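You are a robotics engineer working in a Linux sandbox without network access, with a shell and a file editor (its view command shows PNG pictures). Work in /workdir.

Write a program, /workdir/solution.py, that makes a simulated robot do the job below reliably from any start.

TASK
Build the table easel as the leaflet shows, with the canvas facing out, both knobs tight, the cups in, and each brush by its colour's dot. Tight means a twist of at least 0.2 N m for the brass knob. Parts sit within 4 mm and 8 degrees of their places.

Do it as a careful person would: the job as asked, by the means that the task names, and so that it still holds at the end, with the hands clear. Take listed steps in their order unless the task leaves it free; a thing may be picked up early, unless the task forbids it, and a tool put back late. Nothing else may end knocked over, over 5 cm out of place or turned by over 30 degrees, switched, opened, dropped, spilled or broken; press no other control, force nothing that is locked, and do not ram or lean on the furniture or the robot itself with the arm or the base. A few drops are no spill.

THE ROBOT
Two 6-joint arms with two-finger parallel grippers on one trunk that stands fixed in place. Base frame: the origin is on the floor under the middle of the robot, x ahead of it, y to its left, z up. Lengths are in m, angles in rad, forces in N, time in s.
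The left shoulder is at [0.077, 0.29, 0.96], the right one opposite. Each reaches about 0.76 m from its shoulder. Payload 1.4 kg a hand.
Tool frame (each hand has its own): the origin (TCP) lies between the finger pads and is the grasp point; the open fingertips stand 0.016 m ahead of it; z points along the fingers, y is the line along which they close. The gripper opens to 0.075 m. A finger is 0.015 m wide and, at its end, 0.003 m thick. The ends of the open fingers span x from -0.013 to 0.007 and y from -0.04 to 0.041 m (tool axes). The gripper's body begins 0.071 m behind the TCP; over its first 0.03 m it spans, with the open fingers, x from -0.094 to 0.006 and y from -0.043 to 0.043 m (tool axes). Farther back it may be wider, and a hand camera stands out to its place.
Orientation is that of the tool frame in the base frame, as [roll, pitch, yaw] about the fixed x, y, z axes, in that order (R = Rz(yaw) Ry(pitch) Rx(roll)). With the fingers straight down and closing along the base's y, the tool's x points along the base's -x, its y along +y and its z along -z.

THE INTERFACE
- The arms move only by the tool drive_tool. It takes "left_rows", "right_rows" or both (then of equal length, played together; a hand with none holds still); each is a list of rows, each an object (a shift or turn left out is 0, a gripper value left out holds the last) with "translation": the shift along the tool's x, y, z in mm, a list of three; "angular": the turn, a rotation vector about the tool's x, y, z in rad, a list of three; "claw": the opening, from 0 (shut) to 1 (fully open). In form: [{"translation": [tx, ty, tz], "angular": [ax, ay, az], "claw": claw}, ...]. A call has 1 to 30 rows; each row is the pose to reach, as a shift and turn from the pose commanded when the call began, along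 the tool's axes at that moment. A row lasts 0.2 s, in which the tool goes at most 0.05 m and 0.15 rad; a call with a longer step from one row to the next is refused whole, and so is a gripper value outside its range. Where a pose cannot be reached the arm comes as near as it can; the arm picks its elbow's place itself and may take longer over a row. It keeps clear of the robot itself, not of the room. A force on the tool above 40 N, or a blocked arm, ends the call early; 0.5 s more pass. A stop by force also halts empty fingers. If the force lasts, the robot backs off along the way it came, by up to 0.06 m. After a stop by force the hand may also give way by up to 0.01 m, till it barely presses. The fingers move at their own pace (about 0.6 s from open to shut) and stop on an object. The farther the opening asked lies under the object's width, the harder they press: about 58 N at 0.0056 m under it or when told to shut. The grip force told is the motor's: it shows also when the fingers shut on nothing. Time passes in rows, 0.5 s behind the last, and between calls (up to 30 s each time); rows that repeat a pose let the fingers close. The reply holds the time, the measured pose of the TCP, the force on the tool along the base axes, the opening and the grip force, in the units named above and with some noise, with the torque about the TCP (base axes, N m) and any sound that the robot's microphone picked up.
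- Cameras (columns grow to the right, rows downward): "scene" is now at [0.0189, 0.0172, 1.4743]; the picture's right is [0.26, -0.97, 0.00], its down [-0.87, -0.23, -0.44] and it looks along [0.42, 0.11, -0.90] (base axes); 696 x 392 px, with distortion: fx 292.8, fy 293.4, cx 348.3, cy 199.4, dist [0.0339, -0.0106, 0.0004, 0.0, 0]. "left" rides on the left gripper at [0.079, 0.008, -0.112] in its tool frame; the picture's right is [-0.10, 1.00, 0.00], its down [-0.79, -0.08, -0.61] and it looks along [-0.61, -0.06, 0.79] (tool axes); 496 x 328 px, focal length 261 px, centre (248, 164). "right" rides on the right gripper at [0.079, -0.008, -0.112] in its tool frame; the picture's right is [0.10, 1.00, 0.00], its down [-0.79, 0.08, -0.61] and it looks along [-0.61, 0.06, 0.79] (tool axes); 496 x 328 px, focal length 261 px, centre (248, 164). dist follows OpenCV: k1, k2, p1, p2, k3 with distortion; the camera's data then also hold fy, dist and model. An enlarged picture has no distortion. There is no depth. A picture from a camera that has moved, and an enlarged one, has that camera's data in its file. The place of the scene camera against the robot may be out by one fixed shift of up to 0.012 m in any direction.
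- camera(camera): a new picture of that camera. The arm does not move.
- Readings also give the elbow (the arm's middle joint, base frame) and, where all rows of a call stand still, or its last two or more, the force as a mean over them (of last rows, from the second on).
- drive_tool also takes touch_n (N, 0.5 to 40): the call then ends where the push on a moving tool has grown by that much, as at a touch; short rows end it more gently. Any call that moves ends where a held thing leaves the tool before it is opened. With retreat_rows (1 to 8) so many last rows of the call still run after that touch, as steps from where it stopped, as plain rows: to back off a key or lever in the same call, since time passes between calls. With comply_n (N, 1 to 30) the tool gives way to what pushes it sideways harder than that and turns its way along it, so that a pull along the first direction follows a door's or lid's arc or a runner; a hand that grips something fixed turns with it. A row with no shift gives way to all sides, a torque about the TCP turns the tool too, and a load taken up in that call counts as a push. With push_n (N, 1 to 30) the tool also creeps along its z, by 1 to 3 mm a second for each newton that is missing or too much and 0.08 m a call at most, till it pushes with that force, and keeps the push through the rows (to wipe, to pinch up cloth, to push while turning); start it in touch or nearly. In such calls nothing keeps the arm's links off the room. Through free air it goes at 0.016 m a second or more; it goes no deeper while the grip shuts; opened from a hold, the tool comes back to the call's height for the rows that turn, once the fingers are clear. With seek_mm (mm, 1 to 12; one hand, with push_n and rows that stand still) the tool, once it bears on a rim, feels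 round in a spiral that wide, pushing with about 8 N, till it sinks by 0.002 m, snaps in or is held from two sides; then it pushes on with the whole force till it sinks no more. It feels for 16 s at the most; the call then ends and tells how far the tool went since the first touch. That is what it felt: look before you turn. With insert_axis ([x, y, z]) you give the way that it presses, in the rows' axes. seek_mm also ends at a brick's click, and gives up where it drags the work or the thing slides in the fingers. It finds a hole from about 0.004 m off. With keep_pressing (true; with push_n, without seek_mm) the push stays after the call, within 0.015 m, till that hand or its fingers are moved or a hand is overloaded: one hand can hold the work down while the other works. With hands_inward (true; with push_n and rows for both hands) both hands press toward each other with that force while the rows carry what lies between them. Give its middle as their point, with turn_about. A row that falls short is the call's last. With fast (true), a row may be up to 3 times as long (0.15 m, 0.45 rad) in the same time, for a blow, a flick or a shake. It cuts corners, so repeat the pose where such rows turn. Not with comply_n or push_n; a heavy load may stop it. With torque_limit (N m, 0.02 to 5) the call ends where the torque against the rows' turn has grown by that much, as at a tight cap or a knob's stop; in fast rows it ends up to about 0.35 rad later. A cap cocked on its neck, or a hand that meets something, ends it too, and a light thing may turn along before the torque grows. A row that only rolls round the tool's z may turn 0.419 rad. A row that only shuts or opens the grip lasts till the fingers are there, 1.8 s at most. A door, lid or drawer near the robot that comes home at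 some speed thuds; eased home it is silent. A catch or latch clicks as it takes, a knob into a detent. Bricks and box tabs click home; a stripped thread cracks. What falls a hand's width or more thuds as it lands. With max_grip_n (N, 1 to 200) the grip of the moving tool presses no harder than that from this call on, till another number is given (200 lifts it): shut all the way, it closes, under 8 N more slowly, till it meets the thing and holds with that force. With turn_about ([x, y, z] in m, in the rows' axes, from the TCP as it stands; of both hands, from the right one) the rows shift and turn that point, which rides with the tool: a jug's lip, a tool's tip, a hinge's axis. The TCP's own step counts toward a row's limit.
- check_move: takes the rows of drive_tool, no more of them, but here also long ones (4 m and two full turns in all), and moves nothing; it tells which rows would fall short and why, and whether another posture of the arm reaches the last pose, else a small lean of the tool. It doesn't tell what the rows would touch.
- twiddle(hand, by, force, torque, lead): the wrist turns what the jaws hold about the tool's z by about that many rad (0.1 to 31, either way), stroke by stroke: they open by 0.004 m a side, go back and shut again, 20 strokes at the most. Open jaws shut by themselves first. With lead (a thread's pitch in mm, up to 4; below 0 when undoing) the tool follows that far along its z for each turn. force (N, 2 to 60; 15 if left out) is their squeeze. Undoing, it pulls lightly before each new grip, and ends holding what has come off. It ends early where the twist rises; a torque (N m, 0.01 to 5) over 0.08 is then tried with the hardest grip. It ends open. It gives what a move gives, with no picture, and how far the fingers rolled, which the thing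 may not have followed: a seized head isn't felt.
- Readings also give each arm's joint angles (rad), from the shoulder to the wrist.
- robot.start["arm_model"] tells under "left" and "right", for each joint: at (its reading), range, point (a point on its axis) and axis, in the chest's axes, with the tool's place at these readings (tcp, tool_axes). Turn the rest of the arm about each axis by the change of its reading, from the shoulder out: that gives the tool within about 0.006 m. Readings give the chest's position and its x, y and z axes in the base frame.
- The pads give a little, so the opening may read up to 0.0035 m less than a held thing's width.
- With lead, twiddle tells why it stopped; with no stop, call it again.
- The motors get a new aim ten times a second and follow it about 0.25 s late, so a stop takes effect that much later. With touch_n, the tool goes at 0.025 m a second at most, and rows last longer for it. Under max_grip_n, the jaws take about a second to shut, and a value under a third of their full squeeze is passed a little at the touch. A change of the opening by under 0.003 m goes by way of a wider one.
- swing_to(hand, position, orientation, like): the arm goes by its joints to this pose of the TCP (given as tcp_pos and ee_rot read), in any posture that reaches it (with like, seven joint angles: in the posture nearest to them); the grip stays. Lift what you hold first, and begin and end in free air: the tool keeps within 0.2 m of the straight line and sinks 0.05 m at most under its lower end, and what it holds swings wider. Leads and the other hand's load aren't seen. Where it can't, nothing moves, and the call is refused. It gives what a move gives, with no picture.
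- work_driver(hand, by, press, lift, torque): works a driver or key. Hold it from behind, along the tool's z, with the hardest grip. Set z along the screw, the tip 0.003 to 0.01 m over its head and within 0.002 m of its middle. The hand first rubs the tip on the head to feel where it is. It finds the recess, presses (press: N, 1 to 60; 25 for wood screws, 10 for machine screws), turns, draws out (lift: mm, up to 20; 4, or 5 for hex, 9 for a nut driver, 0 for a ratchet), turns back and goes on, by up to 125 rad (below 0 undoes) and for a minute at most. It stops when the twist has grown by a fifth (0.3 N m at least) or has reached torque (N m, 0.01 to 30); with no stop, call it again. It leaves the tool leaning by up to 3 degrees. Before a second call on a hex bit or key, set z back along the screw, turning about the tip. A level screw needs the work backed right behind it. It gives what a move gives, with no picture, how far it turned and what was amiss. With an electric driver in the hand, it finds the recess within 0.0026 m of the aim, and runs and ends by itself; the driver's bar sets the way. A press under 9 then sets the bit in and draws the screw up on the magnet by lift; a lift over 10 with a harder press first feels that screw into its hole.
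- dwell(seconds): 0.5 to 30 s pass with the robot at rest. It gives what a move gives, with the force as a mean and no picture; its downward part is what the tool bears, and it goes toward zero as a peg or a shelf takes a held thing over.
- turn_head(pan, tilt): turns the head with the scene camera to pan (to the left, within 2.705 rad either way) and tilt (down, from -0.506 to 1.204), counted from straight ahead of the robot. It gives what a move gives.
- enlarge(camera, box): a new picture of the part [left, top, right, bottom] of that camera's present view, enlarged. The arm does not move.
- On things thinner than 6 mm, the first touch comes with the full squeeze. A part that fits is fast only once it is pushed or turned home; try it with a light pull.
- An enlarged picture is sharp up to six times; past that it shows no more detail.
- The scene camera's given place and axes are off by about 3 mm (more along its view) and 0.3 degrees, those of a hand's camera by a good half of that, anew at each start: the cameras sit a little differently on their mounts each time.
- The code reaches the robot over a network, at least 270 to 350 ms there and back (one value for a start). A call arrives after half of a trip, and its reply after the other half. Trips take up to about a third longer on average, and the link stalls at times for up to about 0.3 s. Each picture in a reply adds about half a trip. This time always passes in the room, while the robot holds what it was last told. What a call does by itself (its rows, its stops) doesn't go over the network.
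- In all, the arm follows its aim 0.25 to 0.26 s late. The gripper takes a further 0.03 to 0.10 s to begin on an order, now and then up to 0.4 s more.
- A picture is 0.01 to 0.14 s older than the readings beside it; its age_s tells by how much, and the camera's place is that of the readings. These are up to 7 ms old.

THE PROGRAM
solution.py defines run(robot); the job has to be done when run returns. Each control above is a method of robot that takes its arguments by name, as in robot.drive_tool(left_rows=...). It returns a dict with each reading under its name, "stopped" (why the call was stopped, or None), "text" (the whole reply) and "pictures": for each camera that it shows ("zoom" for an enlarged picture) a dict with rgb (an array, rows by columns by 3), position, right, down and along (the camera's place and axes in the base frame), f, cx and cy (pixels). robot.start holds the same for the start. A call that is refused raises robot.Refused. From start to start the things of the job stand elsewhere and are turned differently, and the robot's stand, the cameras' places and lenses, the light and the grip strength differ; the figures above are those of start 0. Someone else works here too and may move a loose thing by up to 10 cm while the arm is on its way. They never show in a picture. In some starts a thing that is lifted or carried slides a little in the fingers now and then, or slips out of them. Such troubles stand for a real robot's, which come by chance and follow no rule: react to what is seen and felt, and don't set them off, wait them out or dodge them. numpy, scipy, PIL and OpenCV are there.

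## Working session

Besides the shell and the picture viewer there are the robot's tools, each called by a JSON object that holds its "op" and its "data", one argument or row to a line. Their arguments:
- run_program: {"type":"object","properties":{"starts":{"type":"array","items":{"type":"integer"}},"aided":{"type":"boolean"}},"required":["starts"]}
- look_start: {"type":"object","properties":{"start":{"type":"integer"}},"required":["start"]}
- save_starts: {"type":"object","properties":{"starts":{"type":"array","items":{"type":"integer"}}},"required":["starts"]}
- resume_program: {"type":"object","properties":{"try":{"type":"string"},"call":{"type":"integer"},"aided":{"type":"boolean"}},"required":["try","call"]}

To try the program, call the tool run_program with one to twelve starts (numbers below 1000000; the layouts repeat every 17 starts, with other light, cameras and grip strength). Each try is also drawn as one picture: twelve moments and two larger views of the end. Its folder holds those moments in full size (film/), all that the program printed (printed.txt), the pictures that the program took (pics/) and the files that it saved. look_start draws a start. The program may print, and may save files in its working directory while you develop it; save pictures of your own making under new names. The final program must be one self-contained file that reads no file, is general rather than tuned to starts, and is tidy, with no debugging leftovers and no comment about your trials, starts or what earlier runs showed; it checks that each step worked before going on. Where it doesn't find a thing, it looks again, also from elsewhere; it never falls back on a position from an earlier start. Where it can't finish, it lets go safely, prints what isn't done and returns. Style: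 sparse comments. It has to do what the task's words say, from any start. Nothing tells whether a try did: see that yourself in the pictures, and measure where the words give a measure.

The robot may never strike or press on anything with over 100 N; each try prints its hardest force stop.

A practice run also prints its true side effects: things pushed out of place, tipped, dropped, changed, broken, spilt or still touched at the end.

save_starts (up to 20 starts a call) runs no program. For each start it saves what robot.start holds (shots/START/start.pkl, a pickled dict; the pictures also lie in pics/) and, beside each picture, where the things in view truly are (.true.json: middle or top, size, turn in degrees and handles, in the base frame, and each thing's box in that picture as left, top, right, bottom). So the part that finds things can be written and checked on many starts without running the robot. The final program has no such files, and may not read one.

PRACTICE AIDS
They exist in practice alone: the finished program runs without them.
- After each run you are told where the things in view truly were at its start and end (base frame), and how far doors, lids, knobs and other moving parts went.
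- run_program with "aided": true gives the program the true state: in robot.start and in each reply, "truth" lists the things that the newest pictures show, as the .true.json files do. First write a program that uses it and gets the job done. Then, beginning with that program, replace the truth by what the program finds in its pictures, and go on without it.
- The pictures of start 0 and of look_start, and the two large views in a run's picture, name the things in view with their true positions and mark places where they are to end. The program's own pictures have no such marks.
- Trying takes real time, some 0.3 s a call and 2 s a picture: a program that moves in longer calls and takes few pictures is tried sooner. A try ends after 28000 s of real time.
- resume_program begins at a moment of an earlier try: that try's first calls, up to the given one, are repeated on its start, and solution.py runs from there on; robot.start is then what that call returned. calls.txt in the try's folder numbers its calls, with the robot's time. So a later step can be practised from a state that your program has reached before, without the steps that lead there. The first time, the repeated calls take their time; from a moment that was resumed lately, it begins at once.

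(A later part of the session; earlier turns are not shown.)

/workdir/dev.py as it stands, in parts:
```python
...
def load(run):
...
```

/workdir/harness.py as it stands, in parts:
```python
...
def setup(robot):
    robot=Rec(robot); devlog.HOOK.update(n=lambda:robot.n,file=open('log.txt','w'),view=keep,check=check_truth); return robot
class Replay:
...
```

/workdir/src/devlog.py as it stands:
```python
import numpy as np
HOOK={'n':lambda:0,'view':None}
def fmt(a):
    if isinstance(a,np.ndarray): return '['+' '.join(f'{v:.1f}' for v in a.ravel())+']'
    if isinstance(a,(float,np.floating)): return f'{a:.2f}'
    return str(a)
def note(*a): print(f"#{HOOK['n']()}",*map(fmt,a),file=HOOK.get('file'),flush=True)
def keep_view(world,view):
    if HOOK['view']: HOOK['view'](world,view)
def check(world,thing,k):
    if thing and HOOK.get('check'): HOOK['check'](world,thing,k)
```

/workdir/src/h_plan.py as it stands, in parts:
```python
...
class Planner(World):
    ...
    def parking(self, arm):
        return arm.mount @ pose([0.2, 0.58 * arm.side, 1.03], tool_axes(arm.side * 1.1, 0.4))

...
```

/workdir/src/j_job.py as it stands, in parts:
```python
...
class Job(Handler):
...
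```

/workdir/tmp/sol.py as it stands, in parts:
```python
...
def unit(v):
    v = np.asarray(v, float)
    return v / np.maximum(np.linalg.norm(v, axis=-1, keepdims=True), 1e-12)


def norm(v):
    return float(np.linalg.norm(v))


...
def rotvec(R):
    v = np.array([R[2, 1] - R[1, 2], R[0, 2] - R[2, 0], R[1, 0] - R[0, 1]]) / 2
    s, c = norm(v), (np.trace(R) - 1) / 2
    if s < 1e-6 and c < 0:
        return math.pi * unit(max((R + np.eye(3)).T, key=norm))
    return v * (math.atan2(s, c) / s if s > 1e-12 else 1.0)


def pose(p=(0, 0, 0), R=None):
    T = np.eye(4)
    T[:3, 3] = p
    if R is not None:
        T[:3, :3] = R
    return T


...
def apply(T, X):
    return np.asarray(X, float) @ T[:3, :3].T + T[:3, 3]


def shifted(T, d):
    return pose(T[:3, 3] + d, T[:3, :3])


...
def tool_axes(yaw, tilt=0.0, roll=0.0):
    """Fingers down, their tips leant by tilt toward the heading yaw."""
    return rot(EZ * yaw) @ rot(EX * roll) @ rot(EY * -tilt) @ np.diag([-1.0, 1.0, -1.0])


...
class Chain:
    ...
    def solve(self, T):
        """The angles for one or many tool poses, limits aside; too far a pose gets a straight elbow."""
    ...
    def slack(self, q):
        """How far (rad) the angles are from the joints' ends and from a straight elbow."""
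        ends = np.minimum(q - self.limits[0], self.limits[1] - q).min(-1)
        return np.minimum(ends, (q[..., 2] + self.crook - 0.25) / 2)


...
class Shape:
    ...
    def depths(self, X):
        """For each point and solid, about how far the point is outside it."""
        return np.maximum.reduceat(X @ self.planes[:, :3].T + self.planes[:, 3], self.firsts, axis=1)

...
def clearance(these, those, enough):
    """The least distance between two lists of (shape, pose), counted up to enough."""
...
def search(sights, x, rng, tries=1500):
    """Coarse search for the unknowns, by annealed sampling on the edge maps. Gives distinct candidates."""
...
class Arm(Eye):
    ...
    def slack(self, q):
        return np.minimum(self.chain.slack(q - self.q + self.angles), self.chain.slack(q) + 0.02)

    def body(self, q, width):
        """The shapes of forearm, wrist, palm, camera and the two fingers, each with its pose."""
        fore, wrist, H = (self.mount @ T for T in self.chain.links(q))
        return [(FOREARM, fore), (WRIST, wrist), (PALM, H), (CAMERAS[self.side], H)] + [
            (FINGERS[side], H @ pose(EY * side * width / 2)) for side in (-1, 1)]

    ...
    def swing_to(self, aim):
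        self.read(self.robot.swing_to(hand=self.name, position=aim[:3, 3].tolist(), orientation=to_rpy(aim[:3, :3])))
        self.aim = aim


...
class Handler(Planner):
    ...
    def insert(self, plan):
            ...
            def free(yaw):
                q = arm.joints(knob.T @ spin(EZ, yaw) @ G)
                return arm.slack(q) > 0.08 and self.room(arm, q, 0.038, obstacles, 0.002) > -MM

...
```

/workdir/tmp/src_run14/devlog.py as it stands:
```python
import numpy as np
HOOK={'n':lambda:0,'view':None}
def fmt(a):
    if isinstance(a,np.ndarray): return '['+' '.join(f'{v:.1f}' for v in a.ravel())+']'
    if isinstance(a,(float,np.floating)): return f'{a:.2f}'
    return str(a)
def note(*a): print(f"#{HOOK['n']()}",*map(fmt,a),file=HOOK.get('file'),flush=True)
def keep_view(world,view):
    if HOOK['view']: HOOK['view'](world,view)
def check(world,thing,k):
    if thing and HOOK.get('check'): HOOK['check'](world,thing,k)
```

View /workdir/runs/017_start5/film.png

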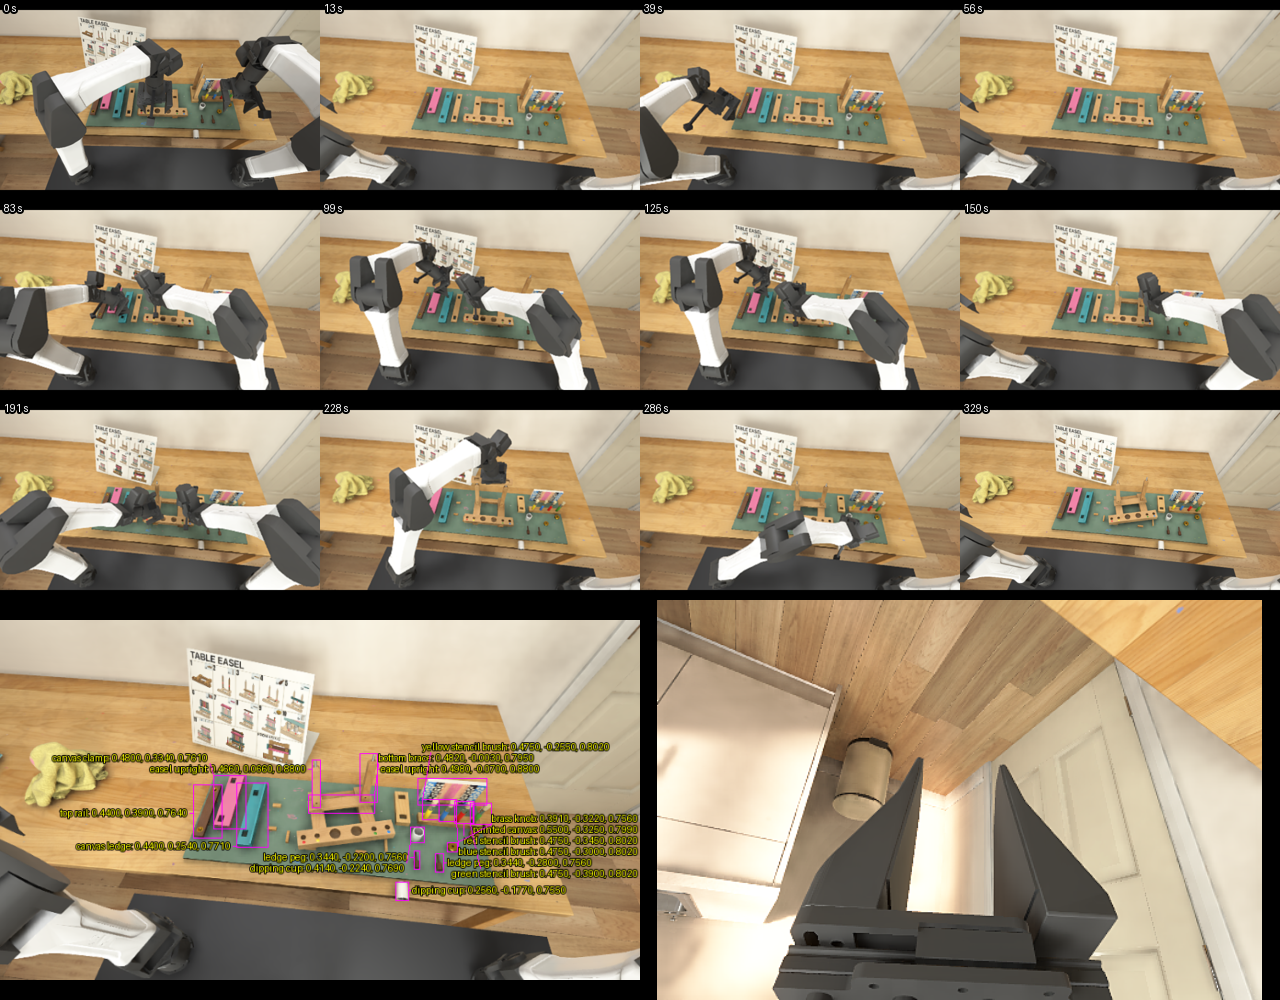

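```bash
cd /workdir; cat > solution.py <<'E'
import sys; sys.path.insert(0,'/workdir')
from harness import *
def run(robot):
    robot=setup(robot); job=Job(robot); t0=time.time()
    for arm in job.arms: arm.swing_to(job.parking(arm))
    rng=np.random.default_rng(int(abs(robot.start['left_tcp_pos'][0])*1e5)); out=[]
    for arm in job.arms:
        arm.swing_to(pose([.36,.2*arm.side,1.02],tool_axes(0,.3)))
        n=0
        while n<90:
            R=tool_axes(rng.uniform(-1.3,1.3),rng.uniform(0,1.5),rng.uniform(-.8,.8))
            if n%3==2: p=np.array([rng.uniform(.12,.34),rng.uniform(-.25,.1)*arm.side,1.1]); d=-EZ
            else: p=np.array([.48,rng.uniform(-.25,.55)*arm.side,rng.uniform(.74,.95)]); d=-EX
            P=np.array([pose(p+d*.01*k,R) for k in range(30)])
            q=arm.chain.solve(P); ok=arm.chain.slack(q)>.05
            cl=np.array([clearance(arm.body(x,.075),[(TRUNK,np.eye(4))],.12) for x in q])
            if cl.min()>.01 or cl[0]<.09: continue
            b=int(np.argmax(cl<.01))+1; a=max(0,int(np.argmax(cl<.09))-1)
            if not ok[a:b].all(): continue
            n+=1; P=P[a:b+2]
            rows=[{'translation':(M[:3,3]/MM).tolist(),'angular':rotvec(M[:3,:3]).tolist()} for M in inv(arm.aim)@P]
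            try: r=robot.check_move(**{arm.name+'_rows':rows})
            except robot.Refused as e: r={'text':'REFUSED '+str(e)}
            out.append((arm.name,P,r))
            if n<4: note(round(time.time()-t0),r)
        arm.swing_to(job.parking(arm))
    pickle.dump(out,open('probe.pkl','wb'))
    note(time.time()-t0)
E
```

```text
(no output)
```

{"op": "run_program", "data": {
  "starts": [1]
}}

```text
start 1: the program ran to its end; ended at 118 s after 186 calls; force stops 0; side effects: none; picture: runs/018_start1/film.png
truly, at the start (base frame, m): easel upright middle [0.49, -0.19, 0.863], turned -90.0 degrees; ledge peg middle [0.294, -0.22, 0.756], turned -90.0 degrees; easel upright middle [0.42, -0.19, 0.863], turned -90.0 degrees; ledge peg middle [0.294, -0.28, 0.756], turned -90.0 degrees; bottom brace middle [0.39, 0.19, 0.765], turned 0.0 degrees; canvas ledge middle [0.39, 0.254, 0.771], turned 0.0 degrees; canvas clamp middle [0.39, 0.337, 0.761], turned -180.0 degrees; top rail middle [0.39, 0.39, 0.764], turned 0.0 degrees; painted canvas middle [0.5, -0.325, 0.799], turned -90.0 degrees; dipping cup middle [0.355, -0.194, 0.769], turned 82.0 degrees; dipping cup middle [0.35, -0.277, 0.769], turned -90.0 degrees; red stencil brush middle [0.425, -0.345, 0.802], turned -90.0 degrees; yellow stencil brush middle [0.425, -0.255, 0.802], turned -90.0 degrees; green stencil brush middle [0.425, -0.39, 0.802], turned -90.0 degrees; blue stencil brush middle [0.425, -0.3, 0.802], turned -90.0 degrees; brass knob middle [0.385, -0.322, 0.756], turned 100.0 degrees
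truly, at the end (base frame, m): easel upright middle [0.49, -0.19, 0.863], turned -90.0 degrees; ledge peg middle [0.294, -0.22, 0.756], turned -90.0 degrees; easel upright middle [0.42, -0.19, 0.863], turned -90.0 degrees; ledge peg middle [0.294, -0.28, 0.756], turned -90.0 degrees; bottom brace middle [0.39, 0.19, 0.765], turned 0.0 degrees; canvas ledge middle [0.39, 0.254, 0.771], turned 0.0 degrees; canvas clamp middle [0.39, 0.337, 0.761], turned -180.0 degrees; top rail middle [0.39, 0.39, 0.764], turned 0.0 degrees; painted canvas middle [0.5, -0.325, 0.799], turned -90.0 degrees; dipping cup middle [0.355, -0.194, 0.769], turned 82.0 degrees; dipping cup middle [0.35, -0.277, 0.769], turned -90.0 degrees; red stencil brush middle [0.425, -0.345, 0.802], turned -90.0 degrees; yellow stencil brush middle [0.425, -0.255, 0.802], turned -90.0 degrees; green stencil brush middle [0.425, -0.39, 0.802], turned -90.0 degrees; blue stencil brush middle [0.425, -0.3, 0.802], turned -90.0 degrees; brass knob middle [0.385, -0.322, 0.756], turned 100.0 degrees
```

```bash
cd /workdir; cut -c1-1500 runs/018_start1/log.txt | head -4
```

```text
#4 7 {'stopped': None, 'text': "left hand would fall short: row 13, 14 (row 13: the arm would meet the robot's body; short by 0.012 m and 0.0 rad; no clear posture reaches the last pose from here; it does with the tool turned by [-0.262, 0.035, -0.052] rad about the base axes)", 'left hand would fall short': "row 13, 14 (row 13: the arm would meet the robot's body; short by 0.012 m and 0.0 rad; no clear posture reaches the last pose from here; it does with the tool turned by [-0.262, 0.035, -0.052] rad about the base axes)", 'pictures': {}}
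#5 8 {'stopped': None, 'text': "left hand would fall short: row 11, 12, 13, 14 (row 11: the arm would meet the robot's body; short by 0.005 m and 0.0 rad; no clear posture reaches the last pose from here; it does with the tool turned by [-0.209, 0.017, -0.14] rad about the base axes)", 'left hand would fall short': "row 11, 12, 13, 14 (row 11: the arm would meet the robot's body; short by 0.005 m and 0.0 rad; no clear posture reaches the last pose from here; it does with the tool turned by [-0.209, 0.017, -0.14] rad about the base axes)", 'pictures': {}}
#6 8 {'stopped': None, 'text': 'every row is in reach', 'every row is in reach': '', 'pictures': {}}
#96 98 {'stopped': None, 'text': "right hand would fall short: row 18, 19 (row 18: the arm would meet the robot's body; short by 0.009 m and 0.0 rad; no clear posture reaches the last pose from here; it does with the tool turned by [-0.035, 0.175, 0.192] rad about the base axes)", 'right hand would fall short': "row 18, 19 (row 18: the arm would meet the robot's body; short by 0.009 m and 0.0 rad; no clear posture reaches the last pose from here; it does with the tool turned by [-0.035, 0.175, 0.192] rad about the base axes)", 'pictures': {}}
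```

```bash
cd /workdir; cat > tmp/a.py <<'E'
import sys; sys.path.insert(0,'/workdir')
from harness import *
import re
np.set_printoptions(precision=3,suppress=True,linewidth=200)
j=Job(Replay('18_1')); D=pickle.load(open('runs/018_start1/probe.pkl','rb'))
hits=[];free=[]
for nm,P,r in D:
    a=j.arms[nm=='right']; t=r['text']
    m=re.search(r'\(row (\d+): ([^;]*); short by ([\d.]+) m and ([\d.]+)',t)
    if not m: free.append((a,P[-1])); continue
    k=int(m[1])-1
    if 'body' not in m[2] or k==0 or float(m[4])>0.001: print(t[:140]); continue
    d=unit(P[1,:3,3]-P[0,:3,3]); H=shifted(P[k],-d*float(m[3])); hits.append((a,H,d))
print(len(hits),len(free))
for a,H,d in hits[::2]:
    q=a.chain.solve(H); B=a.body(q,.075)
    cl=np.array([clearance([b],[(TRUNK,np.eye(4))],.1)/MM for b in B]); k=cl.argmin()
    X=apply(B[k][1],B[k][0].skin); X=X[TRUNK.depths(X).min(1).argmin()]
    print(a.name[0],'xz'[int(d[2]<0)],cl.round().astype(int),k,X,end=' | ')
    print(H[:3,0].round(1))
print([ (lambda c:(c.argmin(),int(c.min())))(np.array([clearance([b],[(TRUNK,np.eye(4))],.1)/MM for b in a.body(a.chain.solve(H),.075)])) for a,H in free])
pickle.dump(([(a.name,H) for a,H,d in hits],[(a.name,H) for a,H in free]),open('tmp/probe.pkl','wb'))
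E
python tmp/a.py | sed 's/np.int64//g'
```

```text
left hand would fall short: row 14 (row 14: joint 6 at its end (1 is at the shoulder); short by 0.01 m and 0.0 rad; no clear posture reaches
67 112
l x [ 95  93  53  11 100  53] 3 [0.149 0.171 0.865] | [-0.7 -0.4 -0.6]
l x [ 91  63  42  25 100 100] 3 [0.163 0.155 0.848] | [-0.5  0.3 -0.8]
l x [ 96 100  65  19  63 100] 3 [0.157 0.306 0.859] | [-0.7 -0.1 -0.7]
l x [ 82  83  58  19  90 100] 3 [ 0.159 -0.034  0.864] | [-0.4 -0.3 -0.9]
l x [100 100 100  25 100 100] 3 [0.163 0.377 0.845] | [-0.9 -0.2 -0.3]
l x [100 100  47  10  76  24] 3 [0.148 0.212 0.905] | [-0.7 -0.6 -0.2]
l x [ 70  65  45  24  45 100] 3 [ 0.162 -0.063  0.84 ] | [-0.5  0.5 -0.7]
l x [ 38  22   7  41 100  51] 2 [0.145 0.195 0.895] | [-0.4 -0.5 -0.8]
l x [ 69  51  35  26  84 100] 3 [0.164 0.027 0.854] | [-0.5  0.7 -0.4]
l x [100 100  38  53  23  90] 4 [0.161 0.117 0.918] | [-0.5  0.9 -0. ]
l x [ 47  42  70  23 100 100] 3 [0.161 0.188 0.847] | [-0.8 -0.5 -0.5]
l x [89 99 65 10 60 83] 3 [0.12  0.289 0.934] | [-0.9  0.4 -0.2]
l x [ 68  49  27  31 100 100] 2 [0.165 0.017 0.921] | [-0.4  0.3 -0.9]
l x [ 87  96  99  19 100 100] 3 [0.157 0.426 0.859] | [-0.9  0.1 -0.3]
l x [60 60 17 39 -1 85] 4 [0.137 0.009 0.892] | [ 0.3  0.5 -0.8]
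r x [ 98 100  88  22 100  63] 3 [ 0.16  -0.283  0.843] | [-0.9 -0.4 -0.3]
r x [ 86  84  83  23  80 100] 3 [ 0.161 -0.415  0.847] | [-0.7  0.6 -0.3]
r z [ 61  65  47  18 100 100] 3 [ 0.156 -0.025  0.878] | [-0.4  0.6 -0.7]
r x [75 84 58 11 58 92] 3 [ 0.111 -0.335  0.934] | [-0.8  0.3 -0.5]
r x [ 21  28  50  50 100 100] 0 [ 0.159 -0.114  0.911] | [-0.7  0.3 -0.7]
r x [ 61  64  47  44  21 100] 4 [ 0.159 -0.418  0.858] | [-0.4  0.5 -0.8]
r x [79 93 45 26 17 96] 4 [ 0.155 -0.327  0.852] | [-0.4  0.9 -0.3]
r x [ 91 100  59   5  48  76] 3 [ 0.115 -0.294  0.926] | [-0.9  0.4 -0.3]
r x [ 41  43  73  35 100 100] 3 [0.172 0.044 0.825] | [-0.7  0.7 -0.1]
r x [ 10  10  29  84 100 100] 1 [ 0.148 -0.061  0.903] | [-0.2  0.  -1. ]
r x [100 100  43  50  97  21] 5 [ 0.162 -0.149  0.9  ] | [-0.4 -0.9 -0.1]
r z [ 65  79  71  10 100  83] 3 [ 0.148 -0.103  0.884] | [-0.6  0.1 -0.8]
r x [ 93  66  52  24  56 100] 3 [ 0.162 -0.114  0.843] | [-0.5  0.1 -0.9]
r x [ 31  31  47  25 100  66] 3 [ 0.163 -0.325  0.843] | [-0.5  0.2 -0.8]
r z [ 66  67  57  24 100  55] 3 [0.162 0.035 0.845] | [-0.5  0.1 -0.9]
r x [ 41  42  44  56 100 100] 0 [0.176 0.025 0.936] | [-0.7  0.1 -0.7]
r x [ 23  10   7  46 100 100] 2 [0.145 0.08  0.864] | [-0.3 -0.7 -0.7]
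r x [ 55  46  47  43 100  67] 3 [0.181 0.057 0.817] | [-0.6 -0.3 -0.8]
r x [ 87 100  71   8  67  97] 3 [ 0.12  -0.276  0.941] | [-0.9  0.2 -0.4]
[((3), -10), ((4), 8), ((3), -4), ((3), 0), ((4), -3), ((0), -7), ((4), -5), ((3), -14), ((3), 0), ((3), -10), ((3), 7), ((1), 1), ((0), 9), ((3), 7), ((0), -2), ((3), -14), ((3), -13), ((3), -17), ((3), 4), ((3), -9), ((4), -3), ((3), -5), ((3), -3), ((3), -3), ((3), 3), ((3), 4), ((3), 5), ((3), -8), ((3), 7), ((3), -15), ((3), 0), ((3), 7), ((3), 0), ((3), 3), ((3), 9), ((4), -1), ((3), 8), ((3), 3), ((3), -13), ((3), -8), ((3), 9), ((3), -5), ((3), -2), ((3), -5), ((3), -17), ((3), 5), ((0), 6), ((3), -6), ((3), -2), ((3), -9), ((3), -3), ((0), 1), ((3), -4), ((0), 4), ((3), 2), ((3), -10), ((3), 8), ((3), 1), ((3), 7), ((3), 1), ((5), -5), ((3), 7), ((3), 2), ((1), 1), ((3), -13), ((3), -14), ((3), -10), ((2), 1), ((3), 8), ((3), -3), ((3), -17), ((3), -4), ((3), 2), ((3), -12), ((3), 8), ((5), 8), ((3), 0), ((3), 6), ((0), -4), ((3), -8), ((3), -9), ((3), -9), ((3), 9), ((3), 5), ((3), -7), ((3), 2), ((3), 0), ((3), -8), ((3), 6), ((3), -12), ((3), -9), ((3), 8), ((3), 9), ((5), 9), ((3), 6), ((3), 7), ((2), -4), ((3), 6), ((3), 3), ((3), -12), ((3), 0), ((0), 0), ((3), 8), ((3), 0), ((0), -7), ((3), 0), ((5), 9), ((3), 1), ((3), 1), ((0), -3), ((0), -2), ((3), 5)]
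```

```bash
cd /workdir; cat > tmp/a.py <<'E'
import sys; sys.path.insert(0,'/workdir')
from harness import *
from scipy.optimize import least_squares
np.set_printoptions(precision=3,suppress=True,linewidth=200)
j=Job(Replay('18_1')); hits,free=pickle.load(open('tmp/probe.pkl','rb'))
def pts(nm,H):
    a=j.arms[nm=='right']; return [apply(T,s.skin)*1000 for s,T in a.body(a.chain.solve(H),.075)]
Hs=[pts(*h) for h in hits]; Fs=[pts(*h) for h in free]
def sd(X,p):
    d=np.stack([X[:,0]-p[0],np.maximum(X[:,2]-p[1],p[2]-X[:,2]),np.abs(X[:,1])-p[9]],1)
    box=np.linalg.norm(np.maximum(d,0),axis=1)+np.minimum(d.max(1),0)
    e=np.stack([np.hypot(X[:,0]-p[7],np.abs(X[:,1])-300)-p[8],X[:,2]-1000],1)
    return min(box.min(),(np.linalg.norm(np.maximum(e,0),axis=1)+np.minimum(e.max(1),0)).min())
def cl(B,p): return np.array([sd(X,p)-m for X,m in zip(B,[p[3],p[4],p[5],p[6],0,0])])
def res(p): return np.array([cl(B,p).min() for B in Hs]+[min(cl(B,p).min(),0) for B in Fs]+list(p[3:7]*.2)+[(p[7]-60)*.2])
s=least_squares(res,[160,880,820,0,0,0,0,60,55,460],loss='soft_l1',f_scale=3)
print(s.x); r=res(s.x); print(r[:len(Hs)].round()); print(np.array([cl(B,s.x).argmin() for B in Hs])); print(np.array([cl(B,s.x).min() for B in Fs]).round())
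print(j.arms[0].chain.points, j.arms[0].chain.shoulder)
E
python tmp/a.py | sed 's/np.int64//g'
```

```text
[163.5   857.242 699.982   6.152   0.      0.5    -2.06   66.657  54.83  428.735]
[  2.   3.   1.   0.   1.   1.   0.   2.   1.   0.   2.  -7.  -1.   1. -26.   0.   2.  -9.   3.  -0.  -0.  -1.   2.   1.  -0.   1.   1.   2.  -2. -12.  -1.  -4.  -1.   0.   1.   0.   4.   1.  -0.
 -33.  -3.  -1.  -5.  -2.  -4.   1.   0.  -0.   3. -22.   3.   1.   0.  -1.   0.   1.   1.  -3.   0.   0.  -4.  -0.  -0.   0.   1.   0.   6.]
[3 3 3 3 3 3 3 3 3 3 5 4 3 3 3 0 3 4 4 3 3 3 3 3 3 4 3 3 4 3 3 3 3 3 3 3 3 5 3 3 4 4 4 5 3 3 3 3 2 3 5 3 3 3 3 3 3 2 3 3 3 3 3 3 3 3 3]
[18. 32. 14. 36.  3. 20. 11.  8. 25. 13. 20. 59. 27.  7. -0. 23.  5.  2. 13. 13. 18. 21. 32. 21. 36. 21. 45. 23. 18.  7. 21. 12. 21. 44.  3.  8. 14. 23. 19. 20. 17. 19. -0. 21. 21.  4. 18. 34.  3.
 26. 23. 22. 23. 24.  1. 12.  8. 41. 25. 13.  0. 20. 28. 15. 19.  5. 25. 12. 34. -9. 16.  2. -4. 23. 12.  7. 17. 46. 13. 19.  7. 13. 21. 44. 23. 22. 13. 25. 14.  4. 27. 17.  8. 44. 31. 26.  2. 46.
 24. 10. 23. 14. 20. 17. 18. 18.  3. 15. 36. 11. 17. 18.]
[[0.06  0.3   0.919]
 [0.08  0.3   0.96 ]
 [0.08  0.3   1.224]
 [0.325 0.3   1.284]
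 [0.364 0.3   1.21 ]
 [0.325 0.3   1.175]] [0.06 0.3  0.96]
```

```bash
cd /workdir; sed -n 272,486p runs/017_start9/log.txt | grep -v -E "orient|reach" | cut -c1-170 | sed 's/ F \[.*//' | head -150
```

```text
#183 PLAN right 1.99 [-8.4 0.0 -22.0] z [7.6 4.6 -4.5] jaws 30.00 seat 0.00 
#185   follow peg r29:0.90/-0.3 col 0.75 x2 3.04 [0.0 -0.4 -1.7 33.8 -7.8 35.1]
#185      true [-129.0 -280.0 7.0] err [0.3 -0.2 -0.5] tilt 91.7/90
#187   follow peg r29:0.96/-0.1 col 0.75 x2 0.21 [-0.1 0.1 0.1 6.9 -1.7 7.3]
#187      true [-129.0 -280.0 7.0] err [0.2 -0.1 -0.4] tilt 91.3/90
#190 gripped 12.70 14.00 49.80 [-1.6 -0.2 1.6]
#191   lift [0.3 0.2 -2.1 -0.2 2.1 0.0]
#192   follow peg r16:0.72/-0.0 col 0.75 x2 0.86 [-0.2 0.3 1.4 13.0 -3.1 -0.1]
#192   follow cup r41:0.90/0.3 col 0.50 x2 1.48 [0.0 1.5 0.4 45.1 -7.0 0.7]
#192      true [-127.0 -280.0 40.0] err [-0.3 -0.2 0.2] tilt 90.6/90
#192   route 64
#195      true [-46.0 67.0 59.0] err [0.1 0.1 -0.6] tilt 89.6/91
#195   doubt 1.11
#197   follow peg l24:0.84/-0.2 col 0.91 x2 0.23 [-0.1 0.1 -0.2 0.0 -5.2 -5.1]
#197      true [-47.0 67.0 59.0] err [1.0 0.1 -0.7] tilt 89.3/91
#198   follow peg l64:0.83/0.0 col 0.97 x2 0.14 [-0.0 -0.0 -0.1 0.0 -2.1 -5.0]
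#198      true [-47.0 67.0 59.0] err [1.0 0.1 -0.8] tilt 89.1/91
#198   doubt 0.60
#204   follow peg r17:0.63/-0.3 s0:0.00/0.0 l60:0.88/0.1 col 0.97 x2 0.59 [-0.0 -0.4 0.0 -0.1 1.2 -0.6]
#204      true [-36.0 70.0 58.0] err [0.4 -0.7 -0.6] tilt 90.1/90
#204   hover 32.50 [0.0 -0.9 -0.7 4.9 -0.3 0.4]
#205   rub 23.00 1.00 left 26.12 [-0.0 -0.0 -2.4 4.4 2.5 8.8]
#206   rub 22.12 2.00 left 24.40 [-0.0 -0.0 -3.8 -2.2 -2.8 4.5]
#207   rub 16.95 2.00 left 24.76 [-0.0 1.2 -6.8 -7.7 3.0 22.3]
#208   rub 20.76 4.00 left 23.38 [-0.0 -1.0 -5.4 -8.2 -3.2 6.9]
#209   rub 23.38 0.00 left 23.56 [-0.0 -0.1 -5.3 -4.9 -1.1 13.3]
#212 doubt upright 89 0.10
#212   follow peg r17:0.64/-0.2 s0:0.00/0.0 l59:0.86/-0.0 col 0.97 x2 0.52 [0.1 -0.1 0.1 -0.2 4.7 1.3]
#212   follow upright r9:0.93/-0.3 s89:0.94/0.3 l128:0.81/0.5 col 0.95 x2 1.38 [0.6 -0.5 -0.2 -1.8 12.8 -5.1]
#212      true [-30.0 72.0 53.0] err [0.1 0.1 -0.9] tilt 90.3/90
#212   in? False 28.05 [-0.1 2.1 -6.1 -3.2 -7.6 29.0]
#219   follow peg r17:0.71/-0.0 s0:0.00/0.0 l59:0.90/-0.0 col 0.97 x2 0.59 [0.2 0.2 -0.0 0.1 0.3 4.3]
#219      true [-33.0 69.0 60.0] err [0.4 0.1 -0.4] tilt 91.0/89
#219   hover 30.50 [0.0 -0.9 1.6 -6.8 9.3 5.5]
#220   rub 23.00 1.00 left 26.73 [0.1 3.8 8.1 6.7 0.4 9.6]
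#221   rub 22.73 2.00 left 26.18 [0.1 3.9 6.2 -1.0 -1.0 8.3]
#222   rub 21.08 4.00 left 24.80 [0.1 3.1 5.5 -4.1 -1.4 5.2]
#223   rub 24.80 0.00 left 25.80 [0.1 3.4 6.4 -9.4 4.8 8.9]
#226   follow peg r17:0.80/-0.3 s0:0.00/0.0 l58:0.88/-0.1 col 0.97 x2 0.42 [-0.4 -0.1 0.1 0.1 -0.7 2.2]
#226      true [-29.0 75.0 64.0] err [-0.8 -0.3 0.0] tilt 90.8/89
#226   in? False 27.82 [0.1 4.7 5.9 -6.8 5.0 15.8]
#231   follow peg r16:0.81/-0.1 s0:0.00/0.0 l59:0.90/0.0 col 0.97 x2 2.31 [0.5 0.2 -0.2 -0.0 1.4 2.6]
#231      true [-33.0 70.0 60.0] err [0.2 -0.5 -0.4] tilt 90.5/90
#231   hover 30.78 [0.0 -0.6 1.5 -6.9 2.8 9.8]
#232   rub 23.00 1.00 left 26.50 [0.1 3.3 7.7 4.1 -5.8 3.6]
#233   rub 22.50 2.00 left 25.84 [0.1 3.3 4.6 -5.3 0.2 5.0]
#234   rub 20.54 4.00 left 24.96 [0.0 3.1 4.5 -5.5 -2.5 6.0]
#235   rub 24.96 0.00 left 26.03 [0.1 3.7 5.9 -7.3 0.0 12.5]
#238   follow peg r17:0.79/-0.4 s0:0.00/0.0 l58:0.89/-0.2 col 0.97 x2 0.10 [-0.2 -0.1 0.1 0.1 -1.5 -0.3]
#238      true [-29.0 75.0 64.0] err [-0.7 0.1 -0.2] tilt 90.3/90
#238   in? False 27.73 [0.1 5.0 5.6 -8.8 -4.4 15.9]
#242   follow peg r17:0.64/-0.1 s0:0.00/0.0 l60:0.88/-0.1 col 0.97 x2 0.13 [0.1 -0.0 -0.0 -0.0 0.2 -2.7]
#242      true [-33.0 69.0 58.0] err [-0.2 0.2 -0.4] tilt 90.6/89
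#242   hover 31.15 [-0.0 -0.9 -0.7 -11.6 2.4 3.5]
#243   rub 23.00 1.00 left 26.42 [0.0 -0.3 3.9 -2.9 5.2 4.1]
#244   rub 22.42 2.00 left 26.03 [0.0 2.0 3.6 -5.1 -4.2 4.9]
#245   rub 21.27 4.00 left 24.85 [0.0 1.6 3.1 -9.1 -3.9 2.2]
#246   rub 24.85 0.00 left 25.73 [0.1 2.6 3.8 -13.3 1.0 7.6]
#249   follow peg r17:0.78/-0.4 s0:0.00/0.0 l58:0.92/-0.1 col 0.97 x2 0.11 [-0.1 -0.0 0.1 0.1 0.0 1.7]
#249      true [-29.0 75.0 62.0] err [-0.7 -0.6 0.0] tilt 90.5/90
#249   in? False 27.71 [0.1 4.3 3.7 -13.7 -0.6 14.7]
#253   follow peg r17:0.77/-0.1 s0:0.00/0.0 l61:0.91/-0.1 col 0.91 x2 0.46 [0.2 0.1 -0.1 0.1 1.3 2.2]
#253      true [-33.0 69.0 59.0] err [0.1 0.1 -0.1] tilt 90.8/89
#253   hover 30.86 [-0.0 -1.0 0.6 -11.5 5.0 6.7]
#254   rub 23.00 1.00 left 26.53 [0.1 2.8 6.4 4.8 -2.1 3.2]
#255   rub 22.53 2.00 left 26.00 [0.1 2.8 5.7 -2.4 -6.8 3.6]
#256   rub 20.94 4.00 left 24.73 [0.1 3.1 5.9 -4.6 -4.3 3.8]
#257   rub 24.73 0.00 left 25.54 [0.1 2.9 5.9 -8.8 -1.8 8.4]
#260   follow peg r17:0.78/-0.3 s0:0.00/0.0 l58:0.88/-0.3 col 0.97 x2 0.11 [-0.1 -0.0 0.1 0.1 -2.0 -1.1]
#260      true [-29.0 75.0 64.0] err [-0.6 -0.4 0.1] tilt 90.4/90
#260   in? False 27.72 [0.1 4.5 5.8 -9.1 -2.7 13.5]
#266   follow peg r17:0.72/-0.3 s0:0.00/0.0 l63:0.87/-0.0 col 0.91 x2 0.69 [0.3 0.1 -0.2 0.0 0.5 -0.5]
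#266      true [-33.0 70.0 60.0] err [-0.3 -0.4 -0.4] tilt 90.5/89
#266   hover 31.26 [0.0 -0.4 1.3 -4.2 -0.3 2.4]
#267   rub 23.00 1.00 left 26.30 [0.1 2.5 5.2 8.2 -4.4 4.2]
#268   rub 22.30 2.00 left 26.11 [0.1 2.5 2.9 3.6 -1.9 8.6]
#269   rub 21.73 4.00 left 24.87 [0.0 2.2 2.9 -2.3 -1.0 6.2]
#270   rub 24.87 0.00 left 25.14 [0.0 1.6 1.5 -5.4 2.1 11.9]
#273   follow peg r16:0.70/-0.4 s0:0.00/0.0 l58:0.91/-0.1 col 0.91 x2 0.26 [-0.3 -0.1 0.2 0.0 -1.5 -0.7]
#273      true [-29.0 74.0 60.0] err [-0.7 -0.6 -0.5] tilt 90.7/89
#273   in? False 27.78 [0.0 3.3 1.1 -6.5 1.8 16.4]
#275   follow peg r17:0.74/-0.2 col 0.75 x2 0.04 [0.0 -0.0 0.0 -0.0 0.3 0.6]
#275      true [-29.0 74.0 60.0] err [-0.7 -0.6 -0.4] tilt 90.7/89
#276   route 25
#280   follow peg r17:0.68/-0.2 s41:0.97/0.3 l54:0.78/0.4 col 0.97 x2 1.07 [0.2 0.1 -0.4 9.1 -2.7 3.4]
#280   follow knob s0:0.00/0.0 l38:0.84/-0.0 col 0.90 x2 0.65 [0.3 -0.2 -0.9 13.2 6.6 -0.2]
#280      true [-126.0 -281.0 40.0] err [-0.2 0.4 0.1] tilt 90.6/89
#281   rub -1.00 0.70 left 0.54 [-1.5 -0.1 0.0 -1.6 2.1 -1.0]
#282   rub 0.54 0.00 left 0.86 [-1.5 0.5 0.0 0.5 6.2 -0.6]
#284 SETBACK left peg it does not go in
#285   follow base s316:0.94/-0.7 col 0.98 x2 1.26 [0.3 0.3 -0.0 0.0 0.0 -0.2]
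#285   follow peg s26:0.88/-0.1 col 0.90 x2 1.33 [-0.4 -1.2 0.1 0.1 -0.3 -11.6]
#285 PLAN right 2.33 [-8.4 0.0 -22.0] z [7.7 4.5 -4.6] jaws 30.00 seat 0.00 
#288   follow peg r28:0.95/-0.1 col 0.75 x2 0.39 [0.3 -0.3 -0.7 8.6 -2.1 8.6]
#288      true [-128.0 -282.0 7.0] err [-0.5 0.7 0.0] tilt 90.7/90
#291 gripped 12.70 14.00 49.80 [-0.9 0.1 1.2]
#292   lift [-1.1 -0.1 -1.7 -2.8 6.2 1.5]
#293 follow FAILED peg r18:0.51/0.4 col 0.75 x2 0.36 [0.0 0.0 0.0 0.0 0.0 0.0]
#293      true [-128.0 -281.0 41.0] err [0.1 -1.2 -0.8] tilt 90.8/89
#293   route 63
#296      true [-48.0 70.0 62.0] err [-1.1 0.7 -1.4] tilt 90.4/89
#296   doubt 2.16
#298   follow peg l24:0.90/0.0 col 0.97 x2 0.73 [1.2 -0.4 0.6 0.1 1.1 -1.0]
#298      true [-47.0 70.0 62.0] err [-0.9 0.3 -0.8] tilt 90.5/89
#299   follow peg l62:0.89/0.3 col 0.97 x2 0.86 [0.5 0.0 0.1 0.0 4.0 2.4]
#299      true [-47.0 70.0 62.0] err [-0.4 0.3 -0.7] tilt 90.7/89
#299   doubt 0.77
#304   follow peg r11:0.86/-0.3 s0:0.00/0.0 l57:0.87/0.2 col 0.97 x2 1.19 [-0.4 -0.1 -0.0 -0.1 0.5 2.3]
#304      true [-36.0 70.0 56.0] err [0.1 0.2 0.2] tilt 90.4/89
#304   hover 33.88 [-0.0 -0.1 -2.0 0.2 1.6 9.2]
#305   rub 23.00 1.00 left 20.24 [-0.0 -1.3 0.9 6.2 -7.8 -8.7]
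#306   rub 16.24 2.00 left 11.90 [-0.0 -2.7 1.1 12.1 -20.3 -15.2]
#307   rub 7.90 3.00 left 3.83 [-0.0 -2.8 0.8 19.7 -28.1 -21.1]
#308   rub -3.00 3.00 left -1.75 [-0.0 -1.2 0.6 19.3 -27.7 -12.2]
#309   rub -3.00 3.00 left -1.81 [-0.0 -1.1 -0.3 13.6 -25.5 -10.8]
#310   rub -3.00 5.00 left -2.52 [-0.0 -2.1 -1.1 10.3 -25.3 -11.2]
#311   rub -2.52 0.00 left -1.83 [-0.0 -0.6 0.2 17.0 -27.0 -9.6]
#314 doubt upright 118 0.16
#314   follow peg r9:0.54/0.2 s0:0.00/0.0 l29:0.72/-0.3 col 0.93 x2 0.36 [-0.2 -0.1 -0.1 0.1 4.5 3.9]
#314   follow upright r33:0.96/0.2 s106:0.86/0.2 l130:0.85/0.3 col 0.91 x2 3.89 [0.3 -0.6 0.8 -23.3 15.6 -11.9]
#314      true [-1.0 70.0 58.0] err [-0.1 1.0 -0.2] tilt 89.2/91
#314   in? True 0.20 [-0.0 0.2 -1.2 40.4 -35.6 10.6]
#318 doubt upright 146 0.23
#318   follow peg r23:0.65/-0.1 s17:0.92/-0.7 col 0.93 x2 2.52 [-0.5 -1.4 -0.7 -0.2 4.7 19.0]
#318   follow upright r63:0.77/0.6 s157:0.86/0.4 col 0.95 x2 2.86 [1.3 1.4 -2.4 24.8 -16.2 7.1]
#318      true [-2.0 69.0 58.0] err [0.3 0.6 -1.0] tilt 89.5/92
#318 RESULT peg [-1.5 -1.0 0.4 17.8 -11.1 18.9]
#318 STEP 5 right peg real 1097 cpu 60
#319   follow base s110:0.91/-0.9 col 0.94 x2 0.10 [0.1 -0.1 -0.0 0.0 0.0 -0.1]
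#319   follow upright s76:0.86/-0.1 col 0.94 x2 0.50 [0.0 0.1 -0.0 1.9 -0.7 -1.8]
```

```bash
cd /workdir; cat jerr.py; python jerr.py 17_9 right 199 246 | cut -c1-200
```

```text
from harness import *
def track(run,hand):
    C=load(run); st=C[0][2]; ch=Chain(st['arm_model'][hand],np.array(st['chest position']))
    P=lambda r:pose(r[hand+'_tcp_pos'],from_rpy(r[hand+'_ee_rot'])); aim=P(st)
    for n,(nm,kw,r) in enumerate(C):
        if isinstance(r,str): continue
        if nm=='swing_to' and kw['hand']==hand: aim=pose(kw['position'],from_rpy(kw['orientation'])); yield n,nm,ch,[aim],P(r),r,kw
        if nm=='drive_tool' and hand+'_rows' in kw:
            A=[aim@pose(np.array(x['translation'])*MM,rot(x['angular'])) for x in kw[hand+'_rows']]; aim=A[-1]; yield n,nm,ch,A,P(r),r,kw
            if r['stopped']: aim=P(r)
if __name__=='__main__':
    run,hand=sys.argv[1:3]; a,b=map(int,sys.argv[3:5])
    for n,nm,ch,A,M,r,kw in track(run,hand):
        if a<=n<=b: print(n,len(A),'qerr',devlog.fmt((ch.solve(M)-ch.solve(A[-1]))*1000),'perr',devlog.fmt(gap(M,A[-1])*1000),'F',devlog.fmt(np.array(r.get(hand+'_mean force',r[hand+'_force']))),'T',np.array(r[hand+'_torque']),r['stopped'] or '')
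199 2 qerr [3.3 -6.4 0.5 0.6 -4.8 -2.0] perr [-0.7 1.3 3.7 4.8 -3.9 -1.7] F [-2.0 -1.9 1.0] T [ 0.03 -0.03 -0.01] 
200 1 qerr [2.0 -6.9 -2.7 4.8 -0.8 -2.2] perr [-0.3 1.7 4.4 5.5 -1.9 0.3] F [-2.4 -1.2 1.1] T [-0.03  0.04 -0.01] 
201 1 qerr [1.2 -5.4 -3.5 7.5 0.1 -2.2] perr [-0.2 1.2 3.2 2.8 0.4 0.3] F [-1.8 -2.4 1.7] T [ 0.   -0.01 -0.03] 
205 13 qerr [10.7 -5.9 7.6 11.0 18.9 -1.5] perr [-9.6 3.6 -1.8 -4.2 15.7 26.3] F [-4.2 -2.5 -0.5] T [ 0.08 -0.07 -0.04] 
206 13 qerr [19.1 1.1 4.8 20.6 26.6 1.5] perr [-15.6 6.4 -7.1 -15.7 25.0 42.9] F [-4.1 -3.1 -1.0] T [ 0.04 -0.06 -0.03] 
207 13 qerr [23.7 -0.2 13.8 17.8 36.6 7.7] perr [-20.5 7.3 -9.6 -21.5 29.1 59.0] F [-4.4 -0.9 0.5] T [ 0.03 -0.04 -0.09] 
208 13 qerr [31.8 4.0 11.4 36.1 53.6 7.4] perr [-27.9 10.7 -15.3 -33.5 47.4 81.9] F [-5.9 -1.4 0.5] T [-0.03 -0.12 -0.07] 
209 4 qerr [5.1 -5.9 -8.5 17.1 6.3 0.1] perr [-2.8 3.5 3.5 -0.5 4.1 10.6] F [0.0 1.0 -0.1] T [-0.02  0.05 -0.02] 
213 2 qerr [-6.1 11.4 -6.5 0.5 5.4 4.4] perr [2.5 -1.6 -4.6 -6.3 3.2 0.6] F [3.8 6.4 -4.2] T [ 0.03 -0.08 -0.02] 
214 1 qerr [-2.4 9.9 -1.4 -0.2 6.0 4.0] perr [-0.1 -1.2 -5.6 -8.3 5.2 4.6] F [3.2 3.3 -3.5] T [ 0.07 -0.05  0.06] 
215 1 qerr [-3.0 12.6 -0.3 0.1 5.3 3.2] perr [-0.1 -2.1 -7.7 -11.3 7.5 3.1] F [-0.4 0.5 -1.8] T [ 0.04 -0.01  0.  ] 
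216 1 qerr [-2.9 8.5 -0.2 0.3 7.3 3.9] perr [-0.1 -1.3 -5.3 -8.0 6.1 5.3] F [0.2 0.1 -0.1] T [ 0.02 -0.04  0.03] 
220 13 qerr [8.5 -4.0 8.2 5.7 20.2 -0.6] perr [-8.4 3.1 -2.2 -2.3 14.3 25.6] F [-2.1 -2.3 -0.4] T [ 0.06 -0.02 -0.07] 
221 13 qerr [18.8 2.2 3.8 18.8 29.0 2.2] perr [-15.6 6.9 -7.1 -14.3 24.9 44.9] F [-3.7 -0.1 0.6] T [ 0.02 -0.06  0.  ] 
222 13 qerr [33.2 3.9 10.2 35.1 52.7 2.4] perr [-28.1 11.8 -14.4 -28.0 48.1 80.0] F [-9.6 -4.6 1.9] T [-0.01 -0.04 -0.07] 
223 4 qerr [2.2 6.9 2.0 1.5 5.6 0.8] perr [-2.8 -0.1 -5.5 -7.8 7.7 7.3] F [-1.0 -0.3 -1.3] T [ 0.03 -0.04  0.02] 
227 2 qerr [-5.4 7.0 -2.0 -2.0 9.8 9.4] perr [1.5 -1.2 -3.4 -6.8 1.5 7.5] F [2.2 3.6 -1.5] T [-0.05  0.04  0.05] 
228 1 qerr [-2.8 3.9 0.0 2.2 5.6 7.9] perr [0.3 -1.4 -3.1 -9.5 2.1 5.8] F [0.9 1.7 -0.4] T [-0.05  0.02  0.05] 
232 13 qerr [9.1 -5.4 5.4 7.6 11.0 1.7] perr [-7.1 2.9 -0.6 -4.7 8.1 19.3] F [-3.0 -1.6 1.9] T [ 0.   -0.04 -0.05] 
233 13 qerr [18.4 1.5 -1.9 28.9 25.3 2.2] perr [-14.7 6.6 -6.4 -18.5 25.4 41.2] F [-5.0 -2.6 0.9] T [ 0.01 -0.02 -0.04] 
234 13 qerr [33.4 1.6 8.9 38.4 52.1 4.6] perr [-28.0 12.0 -13.3 -29.8 46.7 80.7] F [-7.5 -3.9 0.9] T [ 0.03 -0.09 -0.07] 
235 4 qerr [1.4 3.7 2.2 -1.3 8.1 4.2] perr [-2.3 0.4 -3.2 -4.8 4.1 10.3] F [2.0 2.9 -1.6] T [0.   0.   0.01] 
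239 2 qerr [-4.0 8.5 -4.4 4.0 6.3 9.4] perr [0.9 -1.4 -4.6 -12.1 2.9 6.0] F [1.3 1.8 -0.8] T [-0.04  0.03  0.01] 
243 13 qerr [4.0 -6.8 12.8 13.5 18.6 0.2] perr [-7.0 -0.4 -3.9 -11.2 18.6 20.0] F [-2.9 -1.4 0.3] T [ 0.03 -0.03 -0.04] 
244 13 qerr [17.8 1.0 8.3 16.1 23.4 5.3] perr [-14.8 5.1 -7.6 -18.7 21.5 40.4] F [-3.5 -1.9 -0.1] T [-0.02 -0.01 -0.04] 
245 13 qerr [32.2 3.4 10.6 36.5 48.6 5.9] perr [-27.2 10.6 -14.6 -33.0 45.7 77.0] F [-9.4 -5.0 0.7] T [ 0.08 -0.09 -0.13] 
246 4 qerr [1.9 6.6 -3.9 5.7 7.3 2.9] perr [-2.2 0.9 -3.8 -7.2 6.4 9.5] F [0.4 0.9 -1.2] T [0.03 0.01 0.  ] 
```

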